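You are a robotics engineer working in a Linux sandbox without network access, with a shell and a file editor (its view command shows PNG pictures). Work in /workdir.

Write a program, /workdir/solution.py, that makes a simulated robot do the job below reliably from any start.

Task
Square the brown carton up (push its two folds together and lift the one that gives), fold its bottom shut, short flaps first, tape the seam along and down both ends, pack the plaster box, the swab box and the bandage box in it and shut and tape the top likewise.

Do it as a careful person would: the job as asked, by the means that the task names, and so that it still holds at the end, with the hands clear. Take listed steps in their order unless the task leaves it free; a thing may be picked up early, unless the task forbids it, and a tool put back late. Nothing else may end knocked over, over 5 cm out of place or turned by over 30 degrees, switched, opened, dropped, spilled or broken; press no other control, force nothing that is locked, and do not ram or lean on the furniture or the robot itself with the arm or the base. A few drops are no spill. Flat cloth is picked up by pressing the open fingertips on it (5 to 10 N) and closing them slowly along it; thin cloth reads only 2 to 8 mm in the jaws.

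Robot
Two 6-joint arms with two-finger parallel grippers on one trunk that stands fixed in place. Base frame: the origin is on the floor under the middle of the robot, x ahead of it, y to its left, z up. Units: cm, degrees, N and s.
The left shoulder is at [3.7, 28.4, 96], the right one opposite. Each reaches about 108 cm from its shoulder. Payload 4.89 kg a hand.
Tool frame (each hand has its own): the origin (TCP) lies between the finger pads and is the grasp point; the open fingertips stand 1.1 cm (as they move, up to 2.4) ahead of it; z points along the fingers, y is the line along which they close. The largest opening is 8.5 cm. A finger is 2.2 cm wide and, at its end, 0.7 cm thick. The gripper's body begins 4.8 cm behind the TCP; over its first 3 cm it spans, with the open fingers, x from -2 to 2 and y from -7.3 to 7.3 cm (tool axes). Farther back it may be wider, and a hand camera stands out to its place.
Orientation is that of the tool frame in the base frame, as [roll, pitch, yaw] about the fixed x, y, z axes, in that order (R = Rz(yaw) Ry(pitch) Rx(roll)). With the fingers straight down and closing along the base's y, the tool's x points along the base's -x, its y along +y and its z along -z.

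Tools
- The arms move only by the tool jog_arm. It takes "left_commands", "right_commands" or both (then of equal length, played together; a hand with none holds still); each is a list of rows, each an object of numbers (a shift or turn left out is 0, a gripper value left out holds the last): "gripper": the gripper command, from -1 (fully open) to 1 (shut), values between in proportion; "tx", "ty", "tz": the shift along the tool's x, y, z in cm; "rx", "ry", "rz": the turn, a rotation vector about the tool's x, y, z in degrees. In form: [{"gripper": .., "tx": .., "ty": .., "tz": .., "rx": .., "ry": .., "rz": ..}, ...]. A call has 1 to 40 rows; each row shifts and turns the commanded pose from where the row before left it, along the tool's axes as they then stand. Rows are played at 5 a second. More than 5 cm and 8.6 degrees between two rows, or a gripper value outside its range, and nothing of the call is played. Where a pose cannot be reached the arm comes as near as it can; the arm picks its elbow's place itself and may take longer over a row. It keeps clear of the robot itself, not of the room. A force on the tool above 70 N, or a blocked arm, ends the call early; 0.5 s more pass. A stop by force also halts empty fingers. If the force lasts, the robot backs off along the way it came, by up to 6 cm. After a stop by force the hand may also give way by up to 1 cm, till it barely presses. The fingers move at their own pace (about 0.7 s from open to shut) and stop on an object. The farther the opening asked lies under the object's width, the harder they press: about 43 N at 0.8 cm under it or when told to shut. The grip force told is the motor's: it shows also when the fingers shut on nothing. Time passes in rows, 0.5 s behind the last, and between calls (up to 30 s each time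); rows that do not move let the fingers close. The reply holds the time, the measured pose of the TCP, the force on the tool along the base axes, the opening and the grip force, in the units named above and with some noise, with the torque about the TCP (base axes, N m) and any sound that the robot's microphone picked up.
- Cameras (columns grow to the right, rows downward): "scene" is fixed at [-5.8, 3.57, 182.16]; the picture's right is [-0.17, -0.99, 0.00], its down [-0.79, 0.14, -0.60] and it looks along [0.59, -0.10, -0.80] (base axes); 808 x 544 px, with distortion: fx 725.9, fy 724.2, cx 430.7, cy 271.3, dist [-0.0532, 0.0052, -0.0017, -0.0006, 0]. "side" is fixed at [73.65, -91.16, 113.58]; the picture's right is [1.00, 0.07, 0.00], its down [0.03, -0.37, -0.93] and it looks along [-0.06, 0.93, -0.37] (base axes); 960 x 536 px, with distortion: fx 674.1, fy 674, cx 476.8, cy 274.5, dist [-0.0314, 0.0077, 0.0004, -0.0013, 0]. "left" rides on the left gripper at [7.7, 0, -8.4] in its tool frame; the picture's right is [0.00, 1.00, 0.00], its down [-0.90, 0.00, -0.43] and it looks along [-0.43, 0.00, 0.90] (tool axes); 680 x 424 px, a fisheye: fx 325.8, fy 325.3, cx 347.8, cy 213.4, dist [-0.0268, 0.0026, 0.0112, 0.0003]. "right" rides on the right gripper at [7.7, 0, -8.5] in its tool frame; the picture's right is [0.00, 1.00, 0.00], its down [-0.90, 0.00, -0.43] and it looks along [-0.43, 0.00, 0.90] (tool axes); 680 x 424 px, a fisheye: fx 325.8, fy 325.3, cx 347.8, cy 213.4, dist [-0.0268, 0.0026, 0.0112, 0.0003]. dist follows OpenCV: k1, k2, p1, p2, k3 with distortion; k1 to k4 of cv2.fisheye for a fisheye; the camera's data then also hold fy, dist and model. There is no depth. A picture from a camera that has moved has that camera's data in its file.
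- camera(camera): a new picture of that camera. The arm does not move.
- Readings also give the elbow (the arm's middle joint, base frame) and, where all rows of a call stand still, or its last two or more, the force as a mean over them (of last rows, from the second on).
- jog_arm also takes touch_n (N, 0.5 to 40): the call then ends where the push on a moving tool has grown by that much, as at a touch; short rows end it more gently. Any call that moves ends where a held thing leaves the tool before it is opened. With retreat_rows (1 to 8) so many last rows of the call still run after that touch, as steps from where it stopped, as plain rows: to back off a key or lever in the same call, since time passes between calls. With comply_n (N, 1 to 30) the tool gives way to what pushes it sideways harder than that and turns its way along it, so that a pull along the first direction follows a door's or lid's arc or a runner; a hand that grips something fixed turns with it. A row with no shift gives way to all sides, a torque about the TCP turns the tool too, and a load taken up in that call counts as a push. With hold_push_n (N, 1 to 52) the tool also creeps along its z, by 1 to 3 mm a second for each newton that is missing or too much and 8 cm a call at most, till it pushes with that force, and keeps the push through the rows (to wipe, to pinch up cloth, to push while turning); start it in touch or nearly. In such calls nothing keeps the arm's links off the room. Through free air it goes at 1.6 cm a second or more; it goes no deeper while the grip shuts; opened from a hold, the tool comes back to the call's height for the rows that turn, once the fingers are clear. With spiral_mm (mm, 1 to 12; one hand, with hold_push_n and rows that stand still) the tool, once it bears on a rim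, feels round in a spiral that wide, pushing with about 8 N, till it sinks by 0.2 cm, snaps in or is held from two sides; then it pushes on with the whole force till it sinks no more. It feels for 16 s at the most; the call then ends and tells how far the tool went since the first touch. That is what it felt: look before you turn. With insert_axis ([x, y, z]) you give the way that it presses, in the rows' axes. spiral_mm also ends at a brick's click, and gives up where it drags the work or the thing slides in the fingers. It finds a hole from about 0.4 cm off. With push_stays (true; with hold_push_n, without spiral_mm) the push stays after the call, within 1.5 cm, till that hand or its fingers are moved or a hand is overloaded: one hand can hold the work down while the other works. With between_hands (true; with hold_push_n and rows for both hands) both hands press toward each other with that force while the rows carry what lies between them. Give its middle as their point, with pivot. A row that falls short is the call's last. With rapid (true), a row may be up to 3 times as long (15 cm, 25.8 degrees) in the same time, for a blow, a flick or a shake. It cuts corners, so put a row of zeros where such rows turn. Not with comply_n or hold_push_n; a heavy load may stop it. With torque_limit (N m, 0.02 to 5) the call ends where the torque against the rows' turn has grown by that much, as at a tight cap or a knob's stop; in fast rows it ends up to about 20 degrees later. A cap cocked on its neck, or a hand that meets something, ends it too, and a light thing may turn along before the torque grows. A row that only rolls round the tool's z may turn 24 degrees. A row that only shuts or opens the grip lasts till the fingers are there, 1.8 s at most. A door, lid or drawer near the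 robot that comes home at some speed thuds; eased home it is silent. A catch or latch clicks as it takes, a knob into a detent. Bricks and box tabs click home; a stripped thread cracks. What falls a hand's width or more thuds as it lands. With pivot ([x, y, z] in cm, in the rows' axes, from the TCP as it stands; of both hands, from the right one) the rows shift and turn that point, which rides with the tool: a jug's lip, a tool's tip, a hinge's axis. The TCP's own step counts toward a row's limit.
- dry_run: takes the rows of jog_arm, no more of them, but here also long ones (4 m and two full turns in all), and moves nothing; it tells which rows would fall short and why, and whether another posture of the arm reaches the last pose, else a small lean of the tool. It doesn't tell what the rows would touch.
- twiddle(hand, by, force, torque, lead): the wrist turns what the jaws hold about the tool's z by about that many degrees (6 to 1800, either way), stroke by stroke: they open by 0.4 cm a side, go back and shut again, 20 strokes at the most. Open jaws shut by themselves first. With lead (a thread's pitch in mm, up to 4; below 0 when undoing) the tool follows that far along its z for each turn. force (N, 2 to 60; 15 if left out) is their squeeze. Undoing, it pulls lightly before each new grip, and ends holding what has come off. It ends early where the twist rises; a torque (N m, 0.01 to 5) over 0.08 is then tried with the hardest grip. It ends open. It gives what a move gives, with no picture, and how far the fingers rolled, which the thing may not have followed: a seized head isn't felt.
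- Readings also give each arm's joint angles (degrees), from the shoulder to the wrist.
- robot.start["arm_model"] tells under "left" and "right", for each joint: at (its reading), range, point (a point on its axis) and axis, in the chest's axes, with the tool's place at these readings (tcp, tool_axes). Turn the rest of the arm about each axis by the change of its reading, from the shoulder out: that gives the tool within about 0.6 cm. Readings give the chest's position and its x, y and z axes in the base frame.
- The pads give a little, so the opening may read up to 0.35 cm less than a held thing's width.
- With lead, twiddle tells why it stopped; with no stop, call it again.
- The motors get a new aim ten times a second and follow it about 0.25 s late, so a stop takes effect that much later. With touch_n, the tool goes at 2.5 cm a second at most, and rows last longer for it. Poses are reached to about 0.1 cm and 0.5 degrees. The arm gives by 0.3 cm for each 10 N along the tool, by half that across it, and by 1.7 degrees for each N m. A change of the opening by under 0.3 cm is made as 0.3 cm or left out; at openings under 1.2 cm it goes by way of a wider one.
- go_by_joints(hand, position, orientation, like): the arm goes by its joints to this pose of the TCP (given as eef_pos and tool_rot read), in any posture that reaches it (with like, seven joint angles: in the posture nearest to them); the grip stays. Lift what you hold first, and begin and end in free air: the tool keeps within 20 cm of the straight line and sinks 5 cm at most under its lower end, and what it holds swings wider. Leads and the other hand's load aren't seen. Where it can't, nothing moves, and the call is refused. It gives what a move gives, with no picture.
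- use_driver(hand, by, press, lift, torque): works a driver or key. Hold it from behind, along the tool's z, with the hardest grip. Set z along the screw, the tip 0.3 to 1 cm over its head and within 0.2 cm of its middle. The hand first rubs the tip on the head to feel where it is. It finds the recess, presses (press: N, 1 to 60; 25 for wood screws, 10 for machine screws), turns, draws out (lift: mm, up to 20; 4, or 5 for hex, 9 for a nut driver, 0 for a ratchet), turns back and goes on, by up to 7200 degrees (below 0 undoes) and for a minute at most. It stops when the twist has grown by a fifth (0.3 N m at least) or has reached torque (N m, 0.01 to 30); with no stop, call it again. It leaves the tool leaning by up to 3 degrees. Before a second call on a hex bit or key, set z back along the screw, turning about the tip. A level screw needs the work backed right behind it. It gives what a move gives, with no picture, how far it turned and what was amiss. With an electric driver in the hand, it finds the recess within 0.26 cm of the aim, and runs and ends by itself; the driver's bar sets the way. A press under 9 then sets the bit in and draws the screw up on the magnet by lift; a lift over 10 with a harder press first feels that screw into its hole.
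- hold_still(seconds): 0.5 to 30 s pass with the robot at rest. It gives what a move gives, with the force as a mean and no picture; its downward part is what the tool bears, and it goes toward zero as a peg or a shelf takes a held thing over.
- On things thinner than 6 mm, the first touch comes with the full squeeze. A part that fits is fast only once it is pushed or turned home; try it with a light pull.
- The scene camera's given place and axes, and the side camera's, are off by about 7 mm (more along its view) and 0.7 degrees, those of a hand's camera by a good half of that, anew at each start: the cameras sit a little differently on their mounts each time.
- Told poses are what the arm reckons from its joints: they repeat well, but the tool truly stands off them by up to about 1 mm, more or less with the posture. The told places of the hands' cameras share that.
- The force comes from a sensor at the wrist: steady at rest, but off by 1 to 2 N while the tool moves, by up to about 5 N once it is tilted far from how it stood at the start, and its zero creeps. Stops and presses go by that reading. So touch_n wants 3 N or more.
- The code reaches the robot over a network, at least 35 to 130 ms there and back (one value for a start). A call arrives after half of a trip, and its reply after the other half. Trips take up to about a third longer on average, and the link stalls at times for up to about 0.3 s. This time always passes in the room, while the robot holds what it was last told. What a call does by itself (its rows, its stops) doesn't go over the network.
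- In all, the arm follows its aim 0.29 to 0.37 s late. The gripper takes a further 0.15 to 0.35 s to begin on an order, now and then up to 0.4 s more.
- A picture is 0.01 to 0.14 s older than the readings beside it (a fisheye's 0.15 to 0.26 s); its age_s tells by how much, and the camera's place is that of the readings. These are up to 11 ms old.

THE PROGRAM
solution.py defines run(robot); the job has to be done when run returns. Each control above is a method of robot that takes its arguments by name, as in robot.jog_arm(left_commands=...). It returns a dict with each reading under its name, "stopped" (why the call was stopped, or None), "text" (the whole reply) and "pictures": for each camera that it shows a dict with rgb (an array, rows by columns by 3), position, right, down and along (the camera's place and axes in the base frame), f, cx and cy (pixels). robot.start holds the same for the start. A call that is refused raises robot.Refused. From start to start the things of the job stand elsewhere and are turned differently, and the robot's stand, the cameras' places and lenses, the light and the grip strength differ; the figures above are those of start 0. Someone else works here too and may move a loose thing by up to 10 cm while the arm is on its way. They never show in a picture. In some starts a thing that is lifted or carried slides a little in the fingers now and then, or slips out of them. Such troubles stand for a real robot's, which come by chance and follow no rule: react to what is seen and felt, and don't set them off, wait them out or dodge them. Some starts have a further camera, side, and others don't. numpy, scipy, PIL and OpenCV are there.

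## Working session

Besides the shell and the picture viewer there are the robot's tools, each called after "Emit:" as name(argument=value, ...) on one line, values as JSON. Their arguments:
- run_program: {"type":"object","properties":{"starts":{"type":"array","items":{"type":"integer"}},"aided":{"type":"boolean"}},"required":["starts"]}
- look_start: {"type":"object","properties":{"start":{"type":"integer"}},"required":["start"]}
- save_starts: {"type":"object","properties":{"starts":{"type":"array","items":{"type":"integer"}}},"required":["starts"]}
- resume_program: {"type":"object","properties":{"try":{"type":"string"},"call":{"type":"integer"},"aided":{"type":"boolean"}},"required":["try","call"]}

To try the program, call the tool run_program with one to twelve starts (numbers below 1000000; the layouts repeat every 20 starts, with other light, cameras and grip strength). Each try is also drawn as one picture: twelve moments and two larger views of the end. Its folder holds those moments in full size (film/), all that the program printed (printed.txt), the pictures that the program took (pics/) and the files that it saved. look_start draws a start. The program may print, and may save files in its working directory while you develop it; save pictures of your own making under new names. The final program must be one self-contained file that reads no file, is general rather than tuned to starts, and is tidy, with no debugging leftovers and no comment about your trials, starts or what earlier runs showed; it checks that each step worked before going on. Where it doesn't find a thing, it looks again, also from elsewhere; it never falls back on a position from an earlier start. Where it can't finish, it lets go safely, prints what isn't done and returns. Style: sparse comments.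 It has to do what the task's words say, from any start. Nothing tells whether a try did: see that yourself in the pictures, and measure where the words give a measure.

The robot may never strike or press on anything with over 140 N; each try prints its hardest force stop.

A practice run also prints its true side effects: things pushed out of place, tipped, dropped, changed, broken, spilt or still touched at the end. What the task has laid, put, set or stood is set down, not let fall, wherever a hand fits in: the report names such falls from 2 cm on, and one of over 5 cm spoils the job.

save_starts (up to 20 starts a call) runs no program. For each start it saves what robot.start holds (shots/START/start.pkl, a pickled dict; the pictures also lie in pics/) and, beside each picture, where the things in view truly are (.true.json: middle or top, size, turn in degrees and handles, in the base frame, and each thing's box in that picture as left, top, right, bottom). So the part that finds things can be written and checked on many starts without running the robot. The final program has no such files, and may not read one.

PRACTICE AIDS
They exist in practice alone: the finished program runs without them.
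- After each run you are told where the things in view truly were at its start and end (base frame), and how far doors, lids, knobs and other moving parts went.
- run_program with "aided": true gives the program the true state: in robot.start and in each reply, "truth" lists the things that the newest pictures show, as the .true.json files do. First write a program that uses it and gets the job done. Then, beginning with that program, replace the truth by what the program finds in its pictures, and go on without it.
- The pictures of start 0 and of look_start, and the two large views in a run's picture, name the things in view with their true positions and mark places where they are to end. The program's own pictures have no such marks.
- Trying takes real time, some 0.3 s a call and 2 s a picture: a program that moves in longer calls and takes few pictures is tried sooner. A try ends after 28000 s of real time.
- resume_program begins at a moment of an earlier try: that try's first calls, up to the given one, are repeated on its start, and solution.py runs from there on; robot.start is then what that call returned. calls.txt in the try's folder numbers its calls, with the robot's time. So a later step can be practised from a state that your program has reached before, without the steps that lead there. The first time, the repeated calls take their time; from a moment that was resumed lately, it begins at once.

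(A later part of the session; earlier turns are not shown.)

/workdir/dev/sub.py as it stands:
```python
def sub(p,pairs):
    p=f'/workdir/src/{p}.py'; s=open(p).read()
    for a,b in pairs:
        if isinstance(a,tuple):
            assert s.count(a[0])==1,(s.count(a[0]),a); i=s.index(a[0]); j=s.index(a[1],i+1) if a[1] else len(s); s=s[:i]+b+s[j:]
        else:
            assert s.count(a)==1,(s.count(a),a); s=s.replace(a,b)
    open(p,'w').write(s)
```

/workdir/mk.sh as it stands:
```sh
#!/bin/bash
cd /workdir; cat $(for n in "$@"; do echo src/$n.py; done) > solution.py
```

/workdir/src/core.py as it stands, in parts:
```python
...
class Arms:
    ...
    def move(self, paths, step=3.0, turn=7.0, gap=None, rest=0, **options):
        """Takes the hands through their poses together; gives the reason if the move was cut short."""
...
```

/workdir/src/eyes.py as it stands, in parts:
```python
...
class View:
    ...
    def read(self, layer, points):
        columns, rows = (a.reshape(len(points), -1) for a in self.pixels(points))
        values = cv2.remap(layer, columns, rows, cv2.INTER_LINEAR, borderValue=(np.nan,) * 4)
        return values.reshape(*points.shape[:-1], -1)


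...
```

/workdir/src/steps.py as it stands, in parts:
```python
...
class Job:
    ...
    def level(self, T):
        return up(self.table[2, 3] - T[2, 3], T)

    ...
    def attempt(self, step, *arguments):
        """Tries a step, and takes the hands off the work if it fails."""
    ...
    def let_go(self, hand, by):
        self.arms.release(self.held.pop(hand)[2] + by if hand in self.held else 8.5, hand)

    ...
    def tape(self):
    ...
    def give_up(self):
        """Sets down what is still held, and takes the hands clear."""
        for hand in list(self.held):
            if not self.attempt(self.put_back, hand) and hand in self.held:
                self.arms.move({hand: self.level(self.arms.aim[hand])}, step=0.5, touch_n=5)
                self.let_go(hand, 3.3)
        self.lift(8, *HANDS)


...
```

```bash
cd /workdir; cat > /tmp/e.py <<'E'
exec(open('/workdir/dev/sub.py').read())
sub('steps',[
("""            if not self.attempt(self.put_back, hand) and hand in self.held:
                self.arms.move({hand: self.level(self.arms.aim[hand])}, step=0.5, touch_n=5)
                self.let_go(hand, 3.3)
""","""            self.attempt(self.put_back, hand)
            if hand in self.held and self.arms.move({hand: self.level(self.arms.aim[hand])}, step=0.5, touch_n=5):
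                self.let_go(hand, 3.3)
"""),
])
E
python3 /tmp/e.py; (python3 dev/sim.py 0 1 2 3 4 5 6 7 8 9 > /tmp/s1.txt 2>&1 & python3 dev/sim.py 10 11 12 13 14 15 16 17 18 19 > /tmp/s2.txt 2>&1; wait); cat /tmp/s1.txt /tmp/s2.txt | cut -c1-330
```

```text
0 rows 1959 ease 0.45 1.02 room 3.6 2.1 apart 4.5 | ROOM None 0.83 | PLACE 0.38 [-11.  -20.1] 0
1 rows 1953 ease 1.12 1.13 room 0.7 2.1 apart 4.5 | ROOM None 0.71 | PLACE 0.33 [ -5.  -18.3] 10 | route -0.42
2 rows 1953 ease 1.64 1.11 room 1.4 2.1 apart 4.5 | ROOM [ 3. -3.] 0.5 | ROOM None 0.7 | PLACE 0.4 [ -8.  -20.1] 0
3 rows 2148 ease 1.28 0.20 room 0.9 0.9 apart 3.6 | ROOM [ 6.4 -2.1] 0.46 | ROOM None 0.66 | PLACE 0.07 [ -8.  -14.4] 48 | route -0.84 | take the gun -0.77  | take the gun -0.77  | take the gun -0.28  | take the gun -2.03  | take the gun -1.44  | take the gun 0.38  | route -0.35 | hold the carton from behind 0.33  | route -0.26 
4 rows 1960 ease 0.63 1.04 room 1.7 2.1 apart 2.5 | ROOM None 0.47 | square the carton 0.27  | square the carton 0.27  | PLACE 0.43 [ -8.  -18.3] 10 | route -0.25
5 rows 1977 ease 0.43 0.70 room 2.4 2.1 apart 2.1 | ROOM None 0.83 | PLACE 0.25 [ -5.  -20.1] 0 | hold the carton from behind 0.25 
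6 rows 1921 ease 0.88 0.96 room 3.5 2.1 apart 4.4 | ROOM None 1.2 | PLACE 0.4 [ -8.  -20.1] 0
7 rows 2004 ease 1.40 1.02 room 3.3 2.1 apart 4.5 | ROOM [-3.  0.] 0.55 | ROOM None 0.75 | PLACE 0.34 [ -8.  -18.3] 10
8 rows 1986 ease 0.92 1.21 room 3.8 2.1 apart 4.5 | ROOM [-6.   0.6] 0.78 | ROOM None 0.98 | PLACE 0.4 [ -8.  -20.1] 0
9 rows 2108 ease 0.52 0.56 room 2.9 2.1 apart 3.3 | ROOM [-6.4 -1.9] 0.74 | ROOM None 0.94 | PLACE 0.4 [ -8.  -20.1] 0 | take the gun -0.26  | take the gun -0.26  | take the gun -0.56 
10 rows 1933 ease 1.57 0.93 room 3.0 2.1 apart 4.5 | ROOM None 0.83 | PLACE 0.44 [ -5.  -18.3] 10
11 rows 1951 ease 0.95 1.39 room 0.9 2.1 apart 2.5 | ROOM None 0.7 | PLACE 0.33 [-11.  -20.1] 0 | route -0.32 | route -0.33 | pack the bandage box 0.36 
12 rows 1994 ease 1.00 0.85 room 3.7 2.1 apart 4.3 | ROOM [-0.3 -3. ] 0.76 | ROOM None 0.96 | PLACE 0.4 [ -8.  -20.1] 0
13 rows 1905 ease 1.69 1.00 room 1.5 2.1 apart 4.5 | ROOM None 0.83 | PLACE 0.4 [ -8.  -20.1] 0
14 rows 1986 ease 1.45 0.83 room 2.3 2.1 apart 4.5 | ROOM [-5.9  0.9] 0.49 | ROOM None 0.69 | PLACE 0.38 [-11.  -20.1] 0
15 rows 2033 ease 0.78 1.06 room 4.4 2.1 apart 4.5 | ROOM [-3.  -0.4] 0.6 | ROOM None 0.8 | PLACE 0.38 [-11.  -20.1] 0
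16 rows 1918 ease 0.87 0.68 room 3.8 2.1 apart 4.5 | ROOM None 0.83 | PLACE 0.4 [ -8.  -20.1] 0
17 rows 1974 ease 1.31 0.24 room 3.2 2.6 apart 1.6 | ROOM None 0.44 | square the carton 0.24  | square the carton 0.24  | PLACE 0.41 [ -5.  -20.1] 0
18 rows 2003 ease 0.31 0.64 room 3.0 2.1 apart 3.7 | ROOM [-0. -3.] 0.84 | ROOM None 1.04 | PLACE 0.4 [ -8.  -20.1] 0
19 rows 2022 ease 1.12 1.12 room 3.4 2.1 apart 4.3 | ROOM [-6.   0.7] 0.47 | ROOM None 0.67 | PLACE 0.4 [ -8.  -20.1] 0
```

```bash
cd /workdir
./mk.sh core eyes steps dev t1
```

```text
(no output)
```

Emit:
run_program(starts=[223,243,229,235,201,211,212,216,218,200], aided=false)

```text
start 223: the program ran to its end; ended at 709 s after 253 calls; force stops 0; side effects: none; picture: runs/055_start223/film.png
truly, at the start (base frame, cm): brown carton middle [40.9, -14.1, 72.2], turned -99.0 degrees; plaster box middle [31.5, 13.5, 73.6], turned -103.0 degrees; brown carton inside top [36.8, -13.4, 79.8], turned -99.0 degrees; swab box middle [41.6, 7.4, 73.9], turned -87.0 degrees; bandage box middle [52.6, 12.3, 73.8], turned 164.0 degrees; carton leaflet middle [64.5, -23.2, 85.3], turned -90.0 degrees; brown carton back top flap middle [47.1, -30.2, 73.1], turned to 0.0 degrees (shut 90.0, open 0.0); brown carton right top flap middle [46.2, -33.6, 72.4], turned to -0.0 degrees (shut 90.0, open 0.0); brown carton back wall middle [38.6, -28.9, 73.1], turned to 178.0 degrees (shut 90.0, open 0.0); brown carton front top flap middle [49.5, -15.4, 72.2], turned to 0.0 degrees (shut 90.0, open 0.0); brown carton left top flap middle [49.6, -11.9, 72.8], turned to 0.0 degrees (shut 90.0, open 0.0); brown carton right wall middle [38.1, -32.4, 72.4], turned to 2.0 degrees (shut 90.0,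 open 0.0); brown carton left wall middle [41.5, -10.6, 72.8], turned to 2.0 degrees (shut 90.0, open 0.0); brown carton back bottom flap middle [30.1, -27.6, 73.1], turned to 0.0 degrees (shut 90.0, open 0.0); brown carton right bottom flap middle [29.9, -31.1, 72.4], turned to -0.0 degrees (shut 90.0, open 0.0); brown carton front bottom flap middle [32.4, -12.8, 72.2], turned to 0.0 degrees (shut 90.0, open 0.0)
truly, at the end (base frame, cm): brown carton middle [46.9, -10.7, 77.0], turned -45.0 degrees; plaster box middle [44.9, -20.0, 74.3], turned 134.0 degrees; brown carton inside top [41.5, -16.1, 72.8], turned -45.0 degrees; swab box middle [38.1, -12.8, 74.6], turned 135.0 degrees; bandage box middle [44.8, -19.6, 77.7], turned 135.0 degrees; brown carton right top flap middle [46.7, -21.2, 81.4], turned to 90.0 degrees (shut 90.0, open 0.0); brown carton left top flap middle [36.1, -10.9, 81.4], turned to 90.0 degrees (shut 90.0, open 0.0); brown carton front top flap middle [44.2, -13.4, 81.8], turned to 90.3 degrees (shut 90.0, open 0.0); brown carton back top flap middle [38.6, -18.7, 81.8], turned to 90.2 degrees (shut 90.0, open 0.0); brown carton right wall middle [49.3, -23.9, 77.0], turned to 91.1 degrees (shut 90.0, open 0.0); brown carton left wall middle [33.4, -8.2, 77.0], turned to 91.1 degrees (shut 90.0, open 0.0); red tape gun middle [52.2, -57.3, 74.9], turned -10.0 degrees; brown carton back wall middle [35.9, -21.4, 77.0], turned to 88.9 degrees (shut 90.0, open 0.0); brown carton right bottom flap middle [46.7, -21.2, 72.5], turned to 89.7 degrees (shut 90.0, open 0.0); brown carton left bottom flap middle [36.1, -10.9, 72.5], turned to 89.7 degrees (shut 90.0, open 0.0); carton leaflet middle [64.5, -23.2, 85.3], turned -90.0 degrees
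truly, parts that move: brown carton back top flap turns from 90 (shut) to 0 (open) degrees: 0 at the start, -41.8 to 90.3 on the way, 90.2 at the end; brown carton right top flap turns from 90 (shut) to 0 (open) degrees: -0 at the start, -0 to 96.2 on the way, 90 at the end; brown carton back wall turns from 90 (shut) to 0 (open) degrees: 178 at the start, 45.5 to 178 on the way, 88.9 at the end; brown carton front top flap turns from 90 (shut) to 0 (open) degrees: 0 at the start, -32.7 to 90.3 on the way, 90.3 at the end; brown carton left top flap turns from 90 (shut) to 0 (open) degrees: 0 at the start, 0 to 96.9 on the way, 90 at the end; brown carton right wall turns from 90 (shut) to 0 (open) degrees: 2 at the start, 2 to 134.5 on the way, 91.1 at the end; brown carton left wall turns from 90 (shut) to 0 (open) degrees: 2 at the start, 2 to 134.5 on the way, 91.1 at the end; brown carton back bottom flap turns from 90 (shut) to 0 (open) degrees: 0 at the start, -2.5 to 90.3 on the way, 90 at the end
The carton is packed, and taped at both ends.
708.7 shut

start 243: the program ran to its end; ended at 829 s after 312 calls; force stops 0; side effects: none; picture: runs/055_start243/film.png
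truly, at the start (base frame, cm): brown carton middle [40.9, -14.1, 72.2], turned -99.0 degrees; plaster box middle [31.5, 13.5, 73.6], turned -103.0 degrees; brown carton inside top [36.8, -13.4, 79.8], turned -99.0 degrees; swab box middle [41.6, 7.4, 73.9], turned -87.0 degrees; bandage box middle [52.6, 12.3, 73.8], turned 164.0 degrees; carton leaflet middle [64.5, -23.2, 85.3], turned -90.0 degrees; brown carton back top flap middle [47.1, -30.2, 73.1], turned to 0.0 degrees (shut 90.0, open 0.0); brown carton right top flap middle [46.2, -33.6, 72.4], turned to -0.0 degrees (shut 90.0, open 0.0); brown carton front top flap middle [49.5, -15.4, 72.2], turned to 0.0 degrees (shut 90.0, open 0.0); brown carton left top flap middle [49.6, -11.9, 72.8], turned to 0.0 degrees (shut 90.0, open 0.0); brown carton back wall middle [38.6, -28.9, 73.1], turned to 178.0 degrees (shut 90.0, open 0.0); brown carton right wall middle [38.1, -32.4, 72.4], turned to 2.0 degrees (shut 90.0, open 0.0); brown carton left wall middle [41.5, -10.6, 72.8], turned to 2.0 degrees (shut 90.0, open 0.0); red tape gun middle [50.3, -56.7, 74.9], turned -9.0 degrees; brown carton back bottom flap middle [30.1, -27.6, 73.1], turned to 0.0 degrees (shut 90.0, open 0.0); brown carton right bottom flap middle [29.9, -31.1, 72.4], turned to -0.0 degrees (shut 90.0, open 0.0)
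truly, at the end (base frame, cm): brown carton middle [35.4, -17.8, 84.4], turned -42.0 degrees; plaster box middle [31.5, 13.5, 73.6], turned -103.0 degrees; brown carton inside top [40.5, -12.1, 88.6], turned -42.0 degrees; swab box middle [41.6, 7.4, 73.9], turned -87.0 degrees; bandage box middle [52.6, 12.3, 73.8], turned 164.0 degrees; brown carton right bottom flap middle [45.8, -17.0, 88.8], turned to 90.0 degrees (shut 90.0, open 0.0); brown carton left bottom flap middle [35.0, -7.0, 88.8], turned to 90.0 degrees (shut 90.0, open 0.0); brown carton front bottom flap middle [37.9, -15.0, 89.2], turned to 90.3 degrees (shut 90.0, open 0.0); brown carton back bottom flap middle [42.9, -9.1, 89.2], turned to 90.3 degrees (shut 90.0, open 0.0); brown carton right wall middle [48.7, -19.5, 84.4], turned to 91.1 degrees (shut 90.0, open 0.0); brown carton left wall middle [32.1, -4.5, 84.4], turned to 91.1 degrees (shut 90.0, open 0.0); brown carton back wall middle [45.5, -6.2, 84.4], turned to 88.9 degrees (shut 90.0, open 0.0); brown carton right top flap middle [48.7, -19.5, 76.2], turned to 0.9 degrees (shut 90.0, open 0.0); brown carton left top flap middle [32.1, -4.5, 76.2], turned to 0.0 degrees (shut 90.0, open 0.0); brown carton back top flap middle [45.4, -6.3, 75.8], turned to 1.3 degrees (shut 90.0, open 0.0); brown carton front top flap middle [35.4, -17.8, 75.8], turned to 0.1 degrees (shut 90.0, open 0.0)
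truly, parts that move: brown carton back top flap turns from 90 (shut) to 0 (open) degrees: 0 at the start, 0 to 2 on the way, 1.3 at the end; brown carton right top flap turns from 90 (shut) to 0 (open) degrees: -0 at the start, -0 to 1.3 on the way, 0.9 at the end; brown carton front top flap turns from 90 (shut) to 0 (open) degrees: 0 at the start, -0.3 to 2.3 on the way, 0.1 at the end; brown carton left top flap turns from 90 (shut) to 0 (open) degrees: 0 at the start, 0 to 0 on the way, 0 at the end; brown carton back wall turns from 90 (shut) to 0 (open) degrees: 178 at the start, 45.1 to 178 on the way, 88.9 at the end; brown carton right wall turns from 90 (shut) to 0 (open) degrees: 2 at the start, 2 to 135 on the way, 91.1 at the end; brown carton left wall turns from 90 (shut) to 0 (open) degrees: 2 at the start, 2 to 135 on the way, 91.1 at the end; brown carton back bottom flap turns from 90 (shut) to 0 (open) degrees: 0 at the start, -2.7 to 90.3 on the way, 90.3 at the end
Stopped: the flaps do not stay shut. Not done: shut and tape its bottom, turn it over, pack the plaster box, pack the swab box, pack the bandage box, shut and tape its top.
829.3 capped

start 229: the program ran to its end; ended at 662 s after 237 calls; force stops 0; side effects: none; picture: runs/055_start229/film.png
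truly, at the start (base frame, cm): brown carton middle [75.0, -13.7, 72.2], turned -35.0 degrees; plaster box middle [48.2, 4.8, 73.6], turned -97.0 degrees; brown carton inside top [72.6, -17.2, 79.8], turned -35.0 degrees; swab box middle [58.9, 9.9, 73.9], turned -44.0 degrees; bandage box middle [69.1, 14.5, 73.8], turned -7.0 degrees; brown carton left bottom flap middle [67.4, -18.4, 72.8], turned to 0.0 degrees (shut 90.0, open 0.0); brown carton front bottom flap middle [70.0, -20.8, 72.2], turned to 0.0 degrees (shut 90.0, open 0.0); brown carton left wall middle [72.1, -11.7, 72.8], turned to 2.0 degrees (shut 90.0, open 0.0); brown carton back bottom flap middle [82.3, -29.4, 73.1], turned to 0.0 degrees (shut 90.0, open 0.0); brown carton left top flap middle [76.9, -5.0, 72.8], turned to 0.0 degrees (shut 90.0, open 0.0); brown carton right bottom flap middle [85.4, -31.1, 72.4], turned to -0.0 degrees (shut 90.0, open 0.0); brown carton back wall middle [87.2, -22.3, 73.1], turned to 178.0 degrees (shut 90.0, open 0.0); brown carton front top flap middle [80.0, -6.7, 72.2], turned to 0.0 degrees (shut 90.0, open 0.0); brown carton right wall middle [90.1, -24.4, 72.4], turned to 2.0 degrees (shut 90.0, open 0.0); call unit cover middle [63.4, 8.7, 53.2], turned -45.0 degrees
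truly, at the end (base frame, cm): brown carton middle [77.2, -9.8, 77.0], turned -48.0 degrees; plaster box middle [74.6, -18.5, 74.3], turned 133.0 degrees; brown carton inside top [71.5, -14.9, 72.8], turned -48.0 degrees; swab box middle [68.0, -11.4, 74.6], turned -48.0 degrees; bandage box middle [74.1, -18.0, 77.7], turned -49.0 degrees; brown carton left top flap middle [66.6, -9.4, 81.4], turned to 90.0 degrees (shut 90.0, open 0.0); brown carton right top flap middle [76.4, -20.4, 81.4], turned to 90.0 degrees (shut 90.0, open 0.0); brown carton left wall middle [64.1, -6.5, 77.0], turned to 90.1 degrees (shut 90.0, open 0.0); brown carton right wall middle [78.9, -23.3, 77.0], turned to 90.1 degrees (shut 90.0, open 0.0); brown carton back top flap middle [68.6, -17.4, 81.8], turned to 90.1 degrees (shut 90.0, open 0.0); brown carton front top flap middle [74.4, -12.3, 81.8], turned to 90.3 degrees (shut 90.0, open 0.0); brown carton back wall middle [65.7, -20.0, 77.0], turned to 89.9 degrees (shut 90.0, open 0.0); brown carton left bottom flap middle [66.6, -9.4, 72.5], turned to 89.7 degrees (shut 90.0, open 0.0); brown carton right bottom flap middle [76.4, -20.4, 72.5], turned to 89.7 degrees (shut 90.0, open 0.0); brown carton back bottom flap middle [68.6, -17.4, 72.2], turned to 90.0 degrees (shut 90.0, open 0.0); brown carton front bottom flap middle [74.4, -12.3, 72.2], turned to 90.0 degrees (shut 90.0, open 0.0)
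truly, parts that move: brown carton left bottom flap turns from 90 (shut) to 0 (open) degrees: 0 at the start, 0 to 100.9 on the way, 89.7 at the end; brown carton front bottom flap turns from 90 (shut) to 0 (open) degrees: 0 at the start, -0.9 to 90.5 on the way, 90 at the end; brown carton left wall turns from 90 (shut) to 0 (open) degrees: 2 at the start, 2 to 134.8 on the way, 90.1 at the end; brown carton back bottom flap turns from 90 (shut) to 0 (open) degrees: 0 at the start, -1.5 to 90.3 on the way, 90 at the end; brown carton left top flap turns from 90 (shut) to 0 (open) degrees: 0 at the start, 0 to 97.9 on the way, 90 at the end; brown carton right bottom flap turns from 90 (shut) to 0 (open) degrees: -0 at the start, -0 to 93.6 on the way, 89.7 at the end; brown carton back wall turns from 90 (shut) to 0 (open) degrees: 178 at the start, 45.2 to 178 on the way, 89.9 at the end; brown carton front top flap turns from 90 (shut) to 0 (open) degrees: 0 at the start, -34.4 to 90.3 on the way, 90.3 at the end
The carton is packed, and taped at both ends.
662.2 shut

start 235: the program ran to its end; ended at 215 s after 72 calls; force stops 0; side effects: none; picture: runs/055_start235/film.png
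truly, at the start (base frame, cm): brown carton middle [77.5, -17.0, 72.2], turned -53.0 degrees; plaster box middle [51.9, 0.7, 73.6], turned 175.0 degrees; brown carton inside top [74.2, -19.5, 79.8], turned -53.0 degrees; swab box middle [56.8, 11.8, 73.9], turned -46.0 degrees; bandage box middle [69.7, 14.1, 73.8], turned 120.0 degrees; brown carton left bottom flap middle [68.8, -19.1, 72.8], turned to 0.0 degrees (shut 90.0, open 0.0); brown carton front bottom flap middle [70.6, -22.2, 72.2], turned to 0.0 degrees (shut 90.0, open 0.0); brown carton left wall middle [75.4, -14.2, 72.8], turned to 2.0 degrees (shut 90.0, open 0.0); brown carton back bottom flap middle [79.7, -34.1, 73.1], turned to 0.0 degrees (shut 90.0, open 0.0); brown carton right bottom flap middle [82.1, -36.7, 72.4], turned to -0.0 degrees (shut 90.0, open 0.0); brown carton back wall middle [86.6, -28.9, 73.1], turned to 178.0 degrees (shut 90.0, open 0.0); carton leaflet middle [97.6, 0.7, 85.3], turned -45.0 degrees; brown carton left top flap middle [82.0, -9.2, 72.8], turned to 0.0 degrees (shut 90.0, open 0.0); brown carton front top flap middle [84.4, -11.8, 72.2], turned to 0.0 degrees (shut 90.0, open 0.0); brown carton back top flap middle [93.4, -23.7, 73.1], turned to 0.0 degrees (shut 90.0, open 0.0)
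truly, at the end (base frame, cm): brown carton middle [64.4, -18.8, 84.4], turned -46.0 degrees; plaster box middle [51.9, 0.7, 73.6], turned 175.0 degrees; brown carton inside top [70.0, -13.4, 88.6], turned -46.0 degrees; swab box middle [56.8, 11.8, 73.9], turned -46.0 degrees; bandage box middle [69.7, 14.1, 73.8], turned 120.0 degrees; brown carton left bottom flap middle [64.9, -8.3, 89.0], turned to 88.0 degrees (shut 90.0, open 0.0); brown carton front bottom flap middle [66.6, -16.6, 91.5], turned to 52.3 degrees (shut 90.0, open 0.0); brown carton back bottom flap middle [73.5, -10.4, 91.6], turned to 52.2 degrees (shut 90.0, open 0.0); brown carton left wall middle [62.3, -5.5, 84.4], turned to 88.8 degrees (shut 90.0, open 0.0); brown carton right bottom flap middle [75.2, -18.8, 89.0], turned to 88.0 degrees (shut 90.0, open 0.0); brown carton back wall middle [75.7, -8.3, 84.4], turned to 91.2 degrees (shut 90.0, open 0.0); brown carton right wall middle [77.9, -21.5, 84.4], turned to 88.8 degrees (shut 90.0, open 0.0); brown carton left top flap middle [62.3, -5.5, 76.2], turned to -0.0 degrees (shut 90.0, open 0.0); brown carton front top flap middle [64.5, -18.7, 75.8], turned to 0.4 degrees (shut 90.0, open 0.0); brown carton back top flap middle [75.6, -8.3, 75.8], turned to 1.8 degrees (shut 90.0, open 0.0); brown carton right top flap middle [77.8, -21.5, 76.2], turned to 0.0 degrees (shut 90.0, open 0.0)
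truly, parts that move: brown carton left bottom flap turns from 90 (shut) to 0 (open) degrees: 0 at the start, 0 to 100.5 on the way, 88 at the end; brown carton front bottom flap turns from 90 (shut) to 0 (open) degrees: 0 at the start, -1.5 to 90.6 on the way, 52.3 at the end; brown carton left wall turns from 90 (shut) to 0 (open) degrees: 2 at the start, 2 to 134.6 on the way, 88.8 at the end; brown carton back bottom flap turns from 90 (shut) to 0 (open) degrees: 0 at the start, -3.5 to 90.3 on the way, 52.2 at the end; brown carton right bottom flap turns from 90 (shut) to 0 (open) degrees: -0 at the start, -0 to 93 on the way, 88 at the end; brown carton back wall turns from 90 (shut) to 0 (open) degrees: 178 at the start, 45.4 to 178 on the way, 91.2 at the end; brown carton left top flap turns from 90 (shut) to 0 (open) degrees: 0 at the start, 0 to 0 on the way, -0 at the end; brown carton front top flap turns from 90 (shut) to 0 (open) degrees: 0 at the start, 0 to 2.6 on the way, 0.4 at the end
Stopped: no way for the arms to draw the gun near. Not done: shut and tape its bottom, turn it over, pack the plaster box, pack the swab box, pack the bandage box, shut and tape its top.
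214.8 capped

start 201: the program ran to its end; ended at 627 s after 224 calls; force stops 0; side effects: none; picture: runs/055_start201/film.png
truly, at the start (base frame, cm): brown carton middle [52.7, -5.6, 72.2], turned -51.0 degrees; plaster box middle [29.4, 8.2, 73.6], turned 31.0 degrees; brown carton inside top [49.4, -8.2, 79.8], turned -51.0 degrees; swab box middle [42.2, 13.5, 73.9], turned 50.0 degrees; bandage box middle [49.4, 22.9, 73.8], turned 48.0 degrees; brown carton back bottom flap middle [55.3, -22.7, 73.1], turned to 0.0 degrees (shut 90.0, open 0.0); brown carton back wall middle [62.0, -17.3, 73.1], turned to 178.0 degrees (shut 90.0, open 0.0); brown carton right bottom flap middle [57.8, -25.2, 72.4], turned to -0.0 degrees (shut 90.0, open 0.0); brown carton right wall middle [64.2, -20.1, 72.4], turned to 2.0 degrees (shut 90.0, open 0.0); brown carton right top flap middle [70.7, -14.9, 72.4], turned to -0.0 degrees (shut 90.0, open 0.0); brown carton back top flap middle [68.8, -11.9, 73.1], turned to 0.0 degrees (shut 90.0, open 0.0); brown carton front bottom flap middle [45.9, -11.0, 72.2], turned to 0.0 degrees (shut 90.0, open 0.0); brown carton left bottom flap middle [44.1, -8.0, 72.8], turned to 0.0 degrees (shut 90.0, open 0.0); brown carton left wall middle [50.5, -2.8, 72.8], turned to 2.0 degrees (shut 90.0, open 0.0); brown carton front top flap middle [59.4, -0.2, 72.2], turned to 0.0 degrees (shut 90.0, open 0.0); brown carton left top flap middle [57.0, 2.3, 72.8], turned to 0.0 degrees (shut 90.0, open 0.0)
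truly, at the end (base frame, cm): brown carton middle [63.7, -10.2, 77.0], turned -43.0 degrees; plaster box middle [61.9, -19.1, 74.3], turned -43.0 degrees; brown carton inside top [58.4, -15.8, 72.8], turned -43.0 degrees; swab box middle [55.0, -12.9, 74.6], turned 137.0 degrees; bandage box middle [61.9, -19.0, 77.7], turned -42.0 degrees; brown carton left top flap middle [53.1, -10.8, 81.4], turned to 90.0 degrees (shut 90.0, open 0.0); brown carton right top flap middle [63.8, -20.9, 81.4], turned to 90.0 degrees (shut 90.0, open 0.0); brown carton left wall middle [50.3, -8.2, 77.0], turned to 89.3 degrees (shut 90.0, open 0.0); brown carton right wall middle [66.6, -23.5, 77.0], turned to 89.3 degrees (shut 90.0, open 0.0); brown carton back top flap middle [55.9, -18.7, 81.8], turned to 90.1 degrees (shut 90.0, open 0.0); brown carton front top flap middle [61.1, -13.0, 81.8], turned to 90.3 degrees (shut 90.0, open 0.0); brown carton left bottom flap middle [53.1, -10.8, 72.5], turned to 89.7 degrees (shut 90.0, open 0.0); brown carton right bottom flap middle [63.8, -20.9, 72.5], turned to 89.7 degrees (shut 90.0, open 0.0); brown carton back wall middle [53.3, -21.5, 77.0], turned to 90.7 degrees (shut 90.0, open 0.0); brown carton back bottom flap middle [55.9, -18.7, 72.2], turned to 90.0 degrees (shut 90.0, open 0.0); red tape gun middle [95.9, -32.2, 74.9], turned 28.0 degrees
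truly, parts that move: brown carton back bottom flap turns from 90 (shut) to 0 (open) degrees: 0 at the start, -2.2 to 90.3 on the way, 90 at the end; brown carton back wall turns from 90 (shut) to 0 (open) degrees: 178 at the start, 45.3 to 178 on the way, 90.7 at the end; brown carton right bottom flap turns from 90 (shut) to 0 (open) degrees: -0 at the start, -0 to 93.6 on the way, 89.7 at the end; brown carton right wall turns from 90 (shut) to 0 (open) degrees: 2 at the start, 2 to 134.7 on the way, 89.3 at the end; brown carton right top flap turns from 90 (shut) to 0 (open) degrees: -0 at the start, -0 to 96.4 on the way, 90 at the end; brown carton back top flap turns from 90 (shut) to 0 (open) degrees: 0 at the start, -39.2 to 90.7 on the way, 90.1 at the end; brown carton front bottom flap turns from 90 (shut) to 0 (open) degrees: 0 at the start, -1.4 to 90.6 on the way, 90 at the end; brown carton left bottom flap turns from 90 (shut) to 0 (open) degrees: 0 at the start, 0 to 101.3 on the way, 89.7 at the end
The carton is packed, and taped at both ends.
626.4 shut

start 211: the program ran to its end; ended at 621 s after 221 calls; force stops 0; side effects: none; picture: runs/055_start211/film.png
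truly, at the start (base frame, cm): brown carton middle [68.1, -10.5, 72.2], turned -45.0 degrees; plaster box middle [41.5, 4.3, 73.6], turned 129.0 degrees; brown carton inside top [65.1, -13.5, 79.8], turned -45.0 degrees; swab box middle [45.9, 14.4, 73.9], turned -44.0 degrees; bandage box middle [60.9, 18.6, 73.8], turned -77.0 degrees; brown carton back bottom flap middle [72.6, -27.2, 73.1], turned to 0.0 degrees (shut 90.0, open 0.0); brown carton right bottom flap middle [75.3, -29.4, 72.4], turned to -0.0 degrees (shut 90.0, open 0.0); brown carton front bottom flap middle [62.0, -16.6, 72.2], turned to 0.0 degrees (shut 90.0, open 0.0); brown carton left bottom flap middle [59.8, -13.8, 72.8], turned to 0.0 degrees (shut 90.0, open 0.0); brown carton back wall middle [78.7, -21.1, 73.1], turned to 178.0 degrees (shut 90.0, open 0.0); brown carton right wall middle [81.2, -23.6, 72.4], turned to 2.0 degrees (shut 90.0, open 0.0); brown carton left wall middle [65.6, -8.0, 72.8], turned to 2.0 degrees (shut 90.0, open 0.0); brown carton left top flap middle [71.5, -2.2, 72.8], turned to 0.0 degrees (shut 90.0, open 0.0); brown carton back top flap middle [84.8, -15.0, 73.1], turned to 0.0 degrees (shut 90.0, open 0.0); brown carton right top flap middle [87.0, -17.8, 72.4], turned to -0.0 degrees (shut 90.0, open 0.0); brown carton front top flap middle [74.2, -4.4, 72.2], turned to 0.0 degrees (shut 90.0, open 0.0)
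truly, at the end (base frame, cm): brown carton middle [64.9, -5.3, 77.0], turned -41.0 degrees; plaster box middle [63.8, -14.3, 74.3], turned 139.0 degrees; brown carton inside top [59.8, -11.1, 72.8], turned -41.0 degrees; swab box middle [56.5, -7.6, 74.6], turned -41.0 degrees; bandage box middle [63.5, -13.9, 77.7], turned 140.0 degrees; brown carton left top flap middle [54.3, -6.2, 81.4], turned to 90.0 degrees (shut 90.0, open 0.0); brown carton right top flap middle [65.3, -16.0, 81.4], turned to 90.0 degrees (shut 90.0, open 0.0); brown carton left wall middle [51.4, -3.7, 77.0], turned to 89.9 degrees (shut 90.0, open 0.0); brown carton right wall middle [68.2, -18.5, 77.0], turned to 89.9 degrees (shut 90.0, open 0.0); brown carton back top flap middle [57.2, -14.0, 81.8], turned to 90.1 degrees (shut 90.0, open 0.0); brown carton front top flap middle [62.4, -8.2, 81.8], turned to 90.3 degrees (shut 90.0, open 0.0); brown carton left bottom flap middle [54.3, -6.2, 72.5], turned to 89.7 degrees (shut 90.0, open 0.0); brown carton right bottom flap middle [65.3, -16.0, 72.5], turned to 89.7 degrees (shut 90.0, open 0.0); brown carton back wall middle [54.7, -16.9, 77.0], turned to 90.1 degrees (shut 90.0, open 0.0); brown carton front bottom flap middle [62.4, -8.2, 72.2], turned to 90.0 degrees (shut 90.0, open 0.0); brown carton back bottom flap middle [57.2, -14.0, 72.2], turned to 90.0 degrees (shut 90.0, open 0.0)
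truly, parts that move: brown carton back bottom flap turns from 90 (shut) to 0 (open) degrees: 0 at the start, -3.5 to 90.3 on the way, 90 at the end; brown carton right bottom flap turns from 90 (shut) to 0 (open) degrees: -0 at the start, -0 to 92.4 on the way, 89.7 at the end; brown carton front bottom flap turns from 90 (shut) to 0 (open) degrees: 0 at the start, -1.4 to 90.5 on the way, 90 at the end; brown carton left bottom flap turns from 90 (shut) to 0 (open) degrees: 0 at the start, 0 to 99.7 on the way, 89.7 at the end; brown carton back wall turns from 90 (shut) to 0 (open) degrees: 178 at the start, 45.4 to 178 on the way, 90.1 at the end; brown carton right wall turns from 90 (shut) to 0 (open) degrees: 2 at the start, 2 to 134.6 on the way, 89.9 at the end; brown carton left wall turns from 90 (shut) to 0 (open) degrees: 2 at the start, 2 to 134.6 on the way, 89.9 at the end; brown carton left top flap turns from 90 (shut) to 0 (open) degrees: 0 at the start, 0 to 97.7 on the way, 90 at the end
The carton is packed, and taped at both ends.
620.3 shut

start 212: the program ran to its end; ended at 739 s after 270 calls; force stops 0; side effects: none; picture: runs/055_start212/film.png
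truly, at the start (base frame, cm): brown carton middle [73.0, -10.3, 72.2], turned -40.0 degrees; plaster box middle [48.7, 4.9, 73.6], turned 133.0 degrees; brown carton inside top [70.3, -13.6, 79.8], turned -40.0 degrees; swab box middle [52.8, 15.5, 73.9], turned 160.0 degrees; bandage box middle [61.1, 24.0, 73.8], turned -98.0 degrees; brown carton left bottom flap middle [65.1, -14.4, 72.8], turned to 0.0 degrees (shut 90.0, open 0.0); brown carton front bottom flap middle [67.5, -16.9, 72.2], turned to 0.0 degrees (shut 90.0, open 0.0); brown carton left wall middle [70.4, -8.1, 72.8], turned to 2.0 degrees (shut 90.0, open 0.0); brown carton back bottom flap middle [79.0, -26.6, 73.1], turned to 0.0 degrees (shut 90.0, open 0.0); brown carton back wall middle [84.5, -20.0, 73.1], turned to 178.0 degrees (shut 90.0, open 0.0); brown carton right bottom flap middle [81.9, -28.5, 72.4], turned to -0.0 degrees (shut 90.0, open 0.0); brown carton left top flap middle [75.7, -1.8, 72.8], turned to 0.0 degrees (shut 90.0, open 0.0); brown carton front top flap middle [78.6, -3.7, 72.2], turned to 0.0 degrees (shut 90.0, open 0.0); brown carton right wall middle [87.2, -22.2, 72.4], turned to 2.0 degrees (shut 90.0, open 0.0); brown carton back top flap middle [90.1, -13.4, 73.1], turned to 0.0 degrees (shut 90.0, open 0.0)
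truly, at the end (base frame, cm): brown carton middle [73.8, -6.1, 77.0], turned -44.0 degrees; plaster box middle [72.2, -15.3, 74.3], turned 136.0 degrees; brown carton inside top [68.5, -11.6, 72.8], turned -44.0 degrees; swab box middle [65.2, -8.4, 74.6], turned 136.0 degrees; bandage box middle [71.9, -14.8, 77.7], turned 136.0 degrees; brown carton left top flap middle [63.3, -6.5, 81.4], turned to 90.0 degrees (shut 90.0, open 0.0); brown carton right top flap middle [73.8, -16.8, 81.4], turned to 90.0 degrees (shut 90.0, open 0.0); brown carton left wall middle [60.5, -3.8, 77.0], turned to 89.3 degrees (shut 90.0, open 0.0); brown carton right wall middle [76.5, -19.4, 77.0], turned to 89.3 degrees (shut 90.0, open 0.0); brown carton back top flap middle [65.9, -14.5, 81.8], turned to 90.1 degrees (shut 90.0, open 0.0); brown carton front top flap middle [71.2, -8.8, 81.8], turned to 90.3 degrees (shut 90.0, open 0.0); brown carton left bottom flap middle [63.3, -6.5, 72.5], turned to 89.7 degrees (shut 90.0, open 0.0); brown carton back wall middle [63.2, -17.2, 77.0], turned to 90.7 degrees (shut 90.0, open 0.0); brown carton right bottom flap middle [73.8, -16.8, 72.5], turned to 89.7 degrees (shut 90.0, open 0.0); brown carton back bottom flap middle [65.9, -14.5, 72.2], turned to 90.0 degrees (shut 90.0, open 0.0); brown carton front bottom flap middle [71.2, -8.8, 72.2], turned to 90.0 degrees (shut 90.0, open 0.0)
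truly, parts that move: brown carton left bottom flap turns from 90 (shut) to 0 (open) degrees: 0 at the start, 0 to 101 on the way, 89.7 at the end; brown carton front bottom flap turns from 90 (shut) to 0 (open) degrees: 0 at the start, -1.4 to 90.5 on the way, 90 at the end; brown carton left wall turns from 90 (shut) to 0 (open) degrees: 2 at the start, 2 to 134.9 on the way, 89.3 at the end; brown carton back bottom flap turns from 90 (shut) to 0 (open) degrees: 0 at the start, -1.5 to 90.3 on the way, 90 at the end; brown carton back wall turns from 90 (shut) to 0 (open) degrees: 178 at the start, 45.1 to 178 on the way, 90.7 at the end; brown carton right bottom flap turns from 90 (shut) to 0 (open) degrees: -0 at the start, -0 to 93.4 on the way, 89.7 at the end; brown carton left top flap turns from 90 (shut) to 0 (open) degrees: 0 at the start, -2.1 to 97.8 on the way, 90 at the end; brown carton front top flap turns from 90 (shut) to 0 (open) degrees: 0 at the start, -34.8 to 90.3 on the way, 90.3 at the end
The carton is packed, and taped at both ends.
738.7 shut

start 216: the program ran to its end; ended at 858 s after 316 calls; force stops 0; side effects: none; picture: runs/055_start216/film.png
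truly, at the start (base frame, cm): brown carton middle [68.6, -3.6, 72.2], turned -45.0 degrees; plaster box middle [44.0, 6.9, 73.6], turned -9.0 degrees; brown carton inside top [65.6, -6.5, 79.8], turned -45.0 degrees; swab box middle [50.3, 18.5, 73.9], turned -106.0 degrees; bandage box middle [57.3, 27.4, 73.8], turned -122.0 degrees; brown carton back bottom flap middle [73.0, -20.3, 73.1], turned to 0.0 degrees (shut 90.0, open 0.0); brown carton right bottom flap middle [75.8, -22.5, 72.4], turned to -0.0 degrees (shut 90.0, open 0.0); brown carton back wall middle [79.2, -14.2, 73.1], turned to 178.0 degrees (shut 90.0, open 0.0); brown carton right wall middle [81.7, -16.7, 72.4], turned to 2.0 degrees (shut 90.0, open 0.0); brown carton front bottom flap middle [62.4, -9.7, 72.2], turned to 0.0 degrees (shut 90.0, open 0.0); brown carton left bottom flap middle [60.2, -6.9, 72.8], turned to 0.0 degrees (shut 90.0, open 0.0); brown carton back top flap middle [85.3, -8.1, 73.1], turned to 0.0 degrees (shut 90.0, open 0.0); brown carton right top flap middle [87.5, -10.8, 72.4], turned to -0.0 degrees (shut 90.0, open 0.0); brown carton left wall middle [66.1, -1.1, 72.8], turned to 2.0 degrees (shut 90.0, open 0.0); brown carton front top flap middle [74.7, 2.5, 72.2], turned to 0.0 degrees (shut 90.0, open 0.0); brown carton left top flap middle [71.9, 4.7, 72.8], turned to 0.0 degrees (shut 90.0, open 0.0)
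truly, at the end (base frame, cm): brown carton middle [69.8, -1.1, 77.0], turned -38.0 degrees; plaster box middle [69.4, -10.5, 74.3], turned -37.0 degrees; brown carton inside top [65.1, -7.2, 72.8], turned -38.0 degrees; swab box middle [61.4, -4.1, 74.6], turned 143.0 degrees; bandage box middle [69.1, -10.3, 77.7], turned 143.0 degrees; brown carton left top flap middle [59.5, -2.7, 81.4], turned to 89.7 degrees (shut 90.0, open 0.0); brown carton right top flap middle [71.0, -11.8, 81.4], turned to 89.7 degrees (shut 90.0, open 0.0); brown carton left wall middle [56.4, -0.5, 77.0], turned to 88.6 degrees (shut 90.0, open 0.0); brown carton right wall middle [74.1, -14.1, 77.0], turned to 88.6 degrees (shut 90.0, open 0.0); brown carton back top flap middle [63.0, -10.4, 81.8], turned to 89.4 degrees (shut 90.0, open 0.0); brown carton front top flap middle [67.5, -4.1, 81.8], turned to 89.9 degrees (shut 90.0, open 0.0); brown carton left bottom flap middle [59.5, -2.7, 72.5], turned to 89.7 degrees (shut 90.0, open 0.0); brown carton back wall middle [60.7, -13.5, 77.0], turned to 91.4 degrees (shut 90.0, open 0.0); brown carton right bottom flap middle [71.0, -11.8, 72.5], turned to 89.7 degrees (shut 90.0, open 0.0); brown carton front bottom flap middle [67.5, -4.1, 72.2], turned to 90.0 degrees (shut 90.0, open 0.0); brown carton back bottom flap middle [63.0, -10.4, 72.2], turned to 90.0 degrees (shut 90.0, open 0.0)
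truly, parts that move: brown carton back bottom flap turns from 90 (shut) to 0 (open) degrees: 0 at the start, -2.1 to 90.3 on the way, 90 at the end; brown carton right bottom flap turns from 90 (shut) to 0 (open) degrees: -0 at the start, -0 to 97.1 on the way, 89.7 at the end; brown carton back wall turns from 90 (shut) to 0 (open) degrees: 178 at the start, 45.5 to 178 on the way, 91.4 at the end; brown carton right wall turns from 90 (shut) to 0 (open) degrees: 2 at the start, 2 to 134.5 on the way, 88.6 at the end; brown carton front bottom flap turns from 90 (shut) to 0 (open) degrees: 0 at the start, -1.5 to 90.8 on the way, 90 at the end; brown carton left bottom flap turns from 90 (shut) to 0 (open) degrees: 0 at the start, 0 to 99.2 on the way, 89.7 at the end; brown carton back top flap turns from 90 (shut) to 0 (open) degrees: 0 at the start, -37.4 to 90.5 on the way, 89.4 at the end; brown carton right top flap turns from 90 (shut) to 0 (open) degrees: -0 at the start, -0 to 94.7 on the way, 89.7 at the end
The carton is packed, and taped at both ends.
858.2 shut

start 218: the program ran to its end; ended at 184 s after 58 calls; force stops 0; side effects: none; picture: runs/055_start218/film.png
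truly, at the start (base frame, cm): brown carton middle [75.6, -10.6, 72.2], turned -45.0 degrees; plaster box middle [52.7, 2.5, 73.6], turned -45.0 degrees; brown carton inside top [72.7, -13.6, 79.8], turned -45.0 degrees; swab box middle [59.5, 10.3, 73.9], turned 141.0 degrees; bandage box middle [63.1, 19.7, 73.8], turned -144.0 degrees; brown carton back bottom flap middle [80.1, -27.3, 73.1], turned to 0.0 degrees (shut 90.0, open 0.0); brown carton front bottom flap middle [69.5, -16.7, 72.2], turned to 0.0 degrees (shut 90.0, open 0.0); brown carton left bottom flap middle [67.3, -14.0, 72.8], turned to 0.0 degrees (shut 90.0, open 0.0); brown carton right bottom flap middle [82.9, -29.5, 72.4], turned to -0.0 degrees (shut 90.0, open 0.0); brown carton back wall middle [86.2, -21.2, 73.1], turned to 178.0 degrees (shut 90.0, open 0.0); brown carton left wall middle [73.1, -8.1, 72.8], turned to 2.0 degrees (shut 90.0, open 0.0); brown carton right wall middle [88.7, -23.7, 72.4], turned to 2.0 degrees (shut 90.0, open 0.0); brown carton back top flap middle [92.3, -15.1, 73.1], turned to 0.0 degrees (shut 90.0, open 0.0); brown carton front top flap middle [81.7, -4.5, 72.2], turned to 0.0 degrees (shut 90.0, open 0.0); brown carton left top flap middle [79.0, -2.3, 72.8], turned to 0.0 degrees (shut 90.0, open 0.0); brown carton right top flap middle [94.5, -17.9, 72.4], turned to -0.0 degrees (shut 90.0, open 0.0)
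truly, at the end (base frame, cm): brown carton middle [68.9, -6.4, 72.2], turned -45.0 degrees; plaster box middle [52.7, 2.5, 73.6], turned -45.0 degrees; brown carton inside top [66.0, -9.4, 79.8], turned -45.0 degrees; swab box middle [59.5, 10.3, 73.9], turned 141.0 degrees; bandage box middle [63.1, 19.7, 73.8], turned -144.0 degrees; brown carton back bottom flap middle [71.8, -21.4, 80.7], turned to 0.0 degrees (shut 90.0, open 0.0); brown carton back wall middle [77.8, -15.3, 80.7], turned to 147.0 degrees (shut 90.0, open 0.0); brown carton back top flap middle [83.9, -9.1, 80.7], turned to 0.0 degrees (shut 90.0, open 0.0); brown carton right bottom flap middle [75.4, -24.5, 76.3], turned to -0.0 degrees (shut 90.0, open 0.0); brown carton right wall middle [81.3, -18.7, 76.3], turned to 33.0 degrees (shut 90.0, open 0.0); brown carton left wall middle [65.5, -3.0, 76.6], turned to 33.0 degrees (shut 90.0, open 0.0); brown carton left bottom flap middle [59.7, -8.9, 76.6], turned to 0.0 degrees (shut 90.0, open 0.0); brown carton left top flap middle [71.3, 2.8, 76.6], turned to 0.0 degrees (shut 90.0, open 0.0); brown carton right top flap middle [87.1, -12.8, 76.3], turned to -0.0 degrees (shut 90.0, open 0.0)
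truly, parts that move: brown carton back bottom flap turns from 90 (shut) to 0 (open) degrees: 0 at the start, 0 to 0 on the way, 0 at the end; brown carton front bottom flap turns from 90 (shut) to 0 (open) degrees: 0 at the start, 0 to 0.1 on the way, 0.1 at the end; brown carton left bottom flap turns from 90 (shut) to 0 (open) degrees: 0 at the start, 0 to 0 on the way, 0 at the end; brown carton right bottom flap turns from 90 (shut) to 0 (open) degrees: -0 at the start, -0 to -0 on the way, -0 at the end; brown carton back wall turns from 90 (shut) to 0 (open) degrees: 178 at the start, 90.5 to 178 on the way, 147 at the end; brown carton left wall turns from 90 (shut) to 0 (open) degrees: 2 at the start, 2 to 89.5 on the way, 33 at the end; brown carton right wall turns from 90 (shut) to 0 (open) degrees: 2 at the start, 2 to 89.5 on the way, 33 at the end; brown carton back top flap turns from 90 (shut) to 0 (open) degrees: 0 at the start, 0 to 0 on the way, 0 at the end
Stopped: the carton does not stay square. Not done: square the carton, shut and tape its bottom, turn it over, pack the plaster box, pack the swab box, pack the bandage box, shut and tape its top.
184.1 tube

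start 200: the program ran to its end; ended at 602 s after 217 calls; force stops 0; side effects: none; picture: runs/055_start200/film.png
truly, at the start (base frame, cm): brown carton middle [72.1, -14.2, 72.2], turned -45.0 degrees; plaster box middle [44.4, -0.7, 73.6], turned 177.0 degrees; brown carton inside top [69.1, -17.2, 79.8], turned -45.0 degrees; swab box middle [53.0, 6.9, 73.9], turned -32.0 degrees; bandage box middle [67.6, 12.2, 73.8], turned -40.0 degrees; brown carton back bottom flap middle [76.6, -30.9, 73.1], turned to 0.0 degrees (shut 90.0, open 0.0); brown carton right bottom flap middle [79.3, -33.1, 72.4], turned to -0.0 degrees (shut 90.0, open 0.0); brown carton front bottom flap middle [66.0, -20.3, 72.2], turned to 0.0 degrees (shut 90.0, open 0.0); brown carton left bottom flap middle [63.8, -17.5, 72.8], turned to 0.0 degrees (shut 90.0, open 0.0); brown carton back wall middle [82.7, -24.8, 73.1], turned to 178.0 degrees (shut 90.0, open 0.0); brown carton right wall middle [85.2, -27.3, 72.4], turned to 2.0 degrees (shut 90.0, open 0.0); brown carton left wall middle [69.6, -11.7, 72.8], turned to 2.0 degrees (shut 90.0, open 0.0); brown carton left top flap middle [75.4, -5.9, 72.8], turned to 0.0 degrees (shut 90.0, open 0.0); brown carton back top flap middle [88.8, -18.7, 73.1], turned to 0.0 degrees (shut 90.0, open 0.0); brown carton right top flap middle [91.0, -21.4, 72.4], turned to -0.0 degrees (shut 90.0, open 0.0); brown carton front top flap middle [78.2, -8.1, 72.2], turned to 0.0 degrees (shut 90.0, open 0.0)
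truly, at the end (base frame, cm): brown carton middle [70.8, -11.7, 77.0], turned -43.0 degrees; plaster box middle [69.5, -20.8, 74.3], turned 137.0 degrees; brown carton inside top [65.5, -17.3, 72.8], turned -43.0 degrees; swab box middle [61.9, -14.0, 74.6], turned 135.0 degrees; bandage box middle [68.7, -20.1, 77.7], turned -43.0 degrees; brown carton left top flap middle [60.3, -12.3, 81.4], turned to 90.0 degrees (shut 90.0, open 0.0); brown carton right top flap middle [70.9, -22.5, 81.4], turned to 90.0 degrees (shut 90.0, open 0.0); brown carton left wall middle [57.5, -9.8, 77.0], turned to 89.0 degrees (shut 90.0, open 0.0); brown carton right wall middle [73.7, -25.1, 77.0], turned to 89.0 degrees (shut 90.0, open 0.0); brown carton back top flap middle [63.0, -20.3, 81.8], turned to 90.1 degrees (shut 90.0, open 0.0); brown carton front top flap middle [68.2, -14.5, 81.8], turned to 90.3 degrees (shut 90.0, open 0.0); brown carton left bottom flap middle [60.3, -12.3, 72.5], turned to 89.7 degrees (shut 90.0, open 0.0); brown carton back wall middle [60.4, -23.1, 77.0], turned to 91.0 degrees (shut 90.0, open 0.0); brown carton right bottom flap middle [70.9, -22.5, 72.5], turned to 89.7 degrees (shut 90.0, open 0.0); brown carton front bottom flap middle [68.2, -14.5, 72.2], turned to 90.0 degrees (shut 90.0, open 0.0); brown carton back bottom flap middle [63.0, -20.3, 72.2], turned to 90.0 degrees (shut 90.0, open 0.0)
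truly, parts that move: brown carton back bottom flap turns from 90 (shut) to 0 (open) degrees: 0 at the start, -1.5 to 90.3 on the way, 90 at the end; brown carton right bottom flap turns from 90 (shut) to 0 (open) degrees: -0 at the start, -0 to 93.9 on the way, 89.7 at the end; brown carton front bottom flap turns from 90 (shut) to 0 (open) degrees: 0 at the start, -1.5 to 90.6 on the way, 90 at the end; brown carton left bottom flap turns from 90 (shut) to 0 (open) degrees: 0 at the start, 0 to 101.8 on the way, 89.7 at the end; brown carton back wall turns from 90 (shut) to 0 (open) degrees: 178 at the start, 45.3 to 178 on the way, 91 at the end; brown carton right wall turns from 90 (shut) to 0 (open) degrees: 2 at the start, 2 to 134.7 on the way, 89 at the end; brown carton left wall turns from 90 (shut) to 0 (open) degrees: 2 at the start, 2 to 134.7 on the way, 89 at the end; brown carton left top flap turns from 90 (shut) to 0 (open) degrees: 0 at the start, 0 to 97.5 on the way, 90 at the end
The carton is packed, and taped at both ends.
601.3 shut
```

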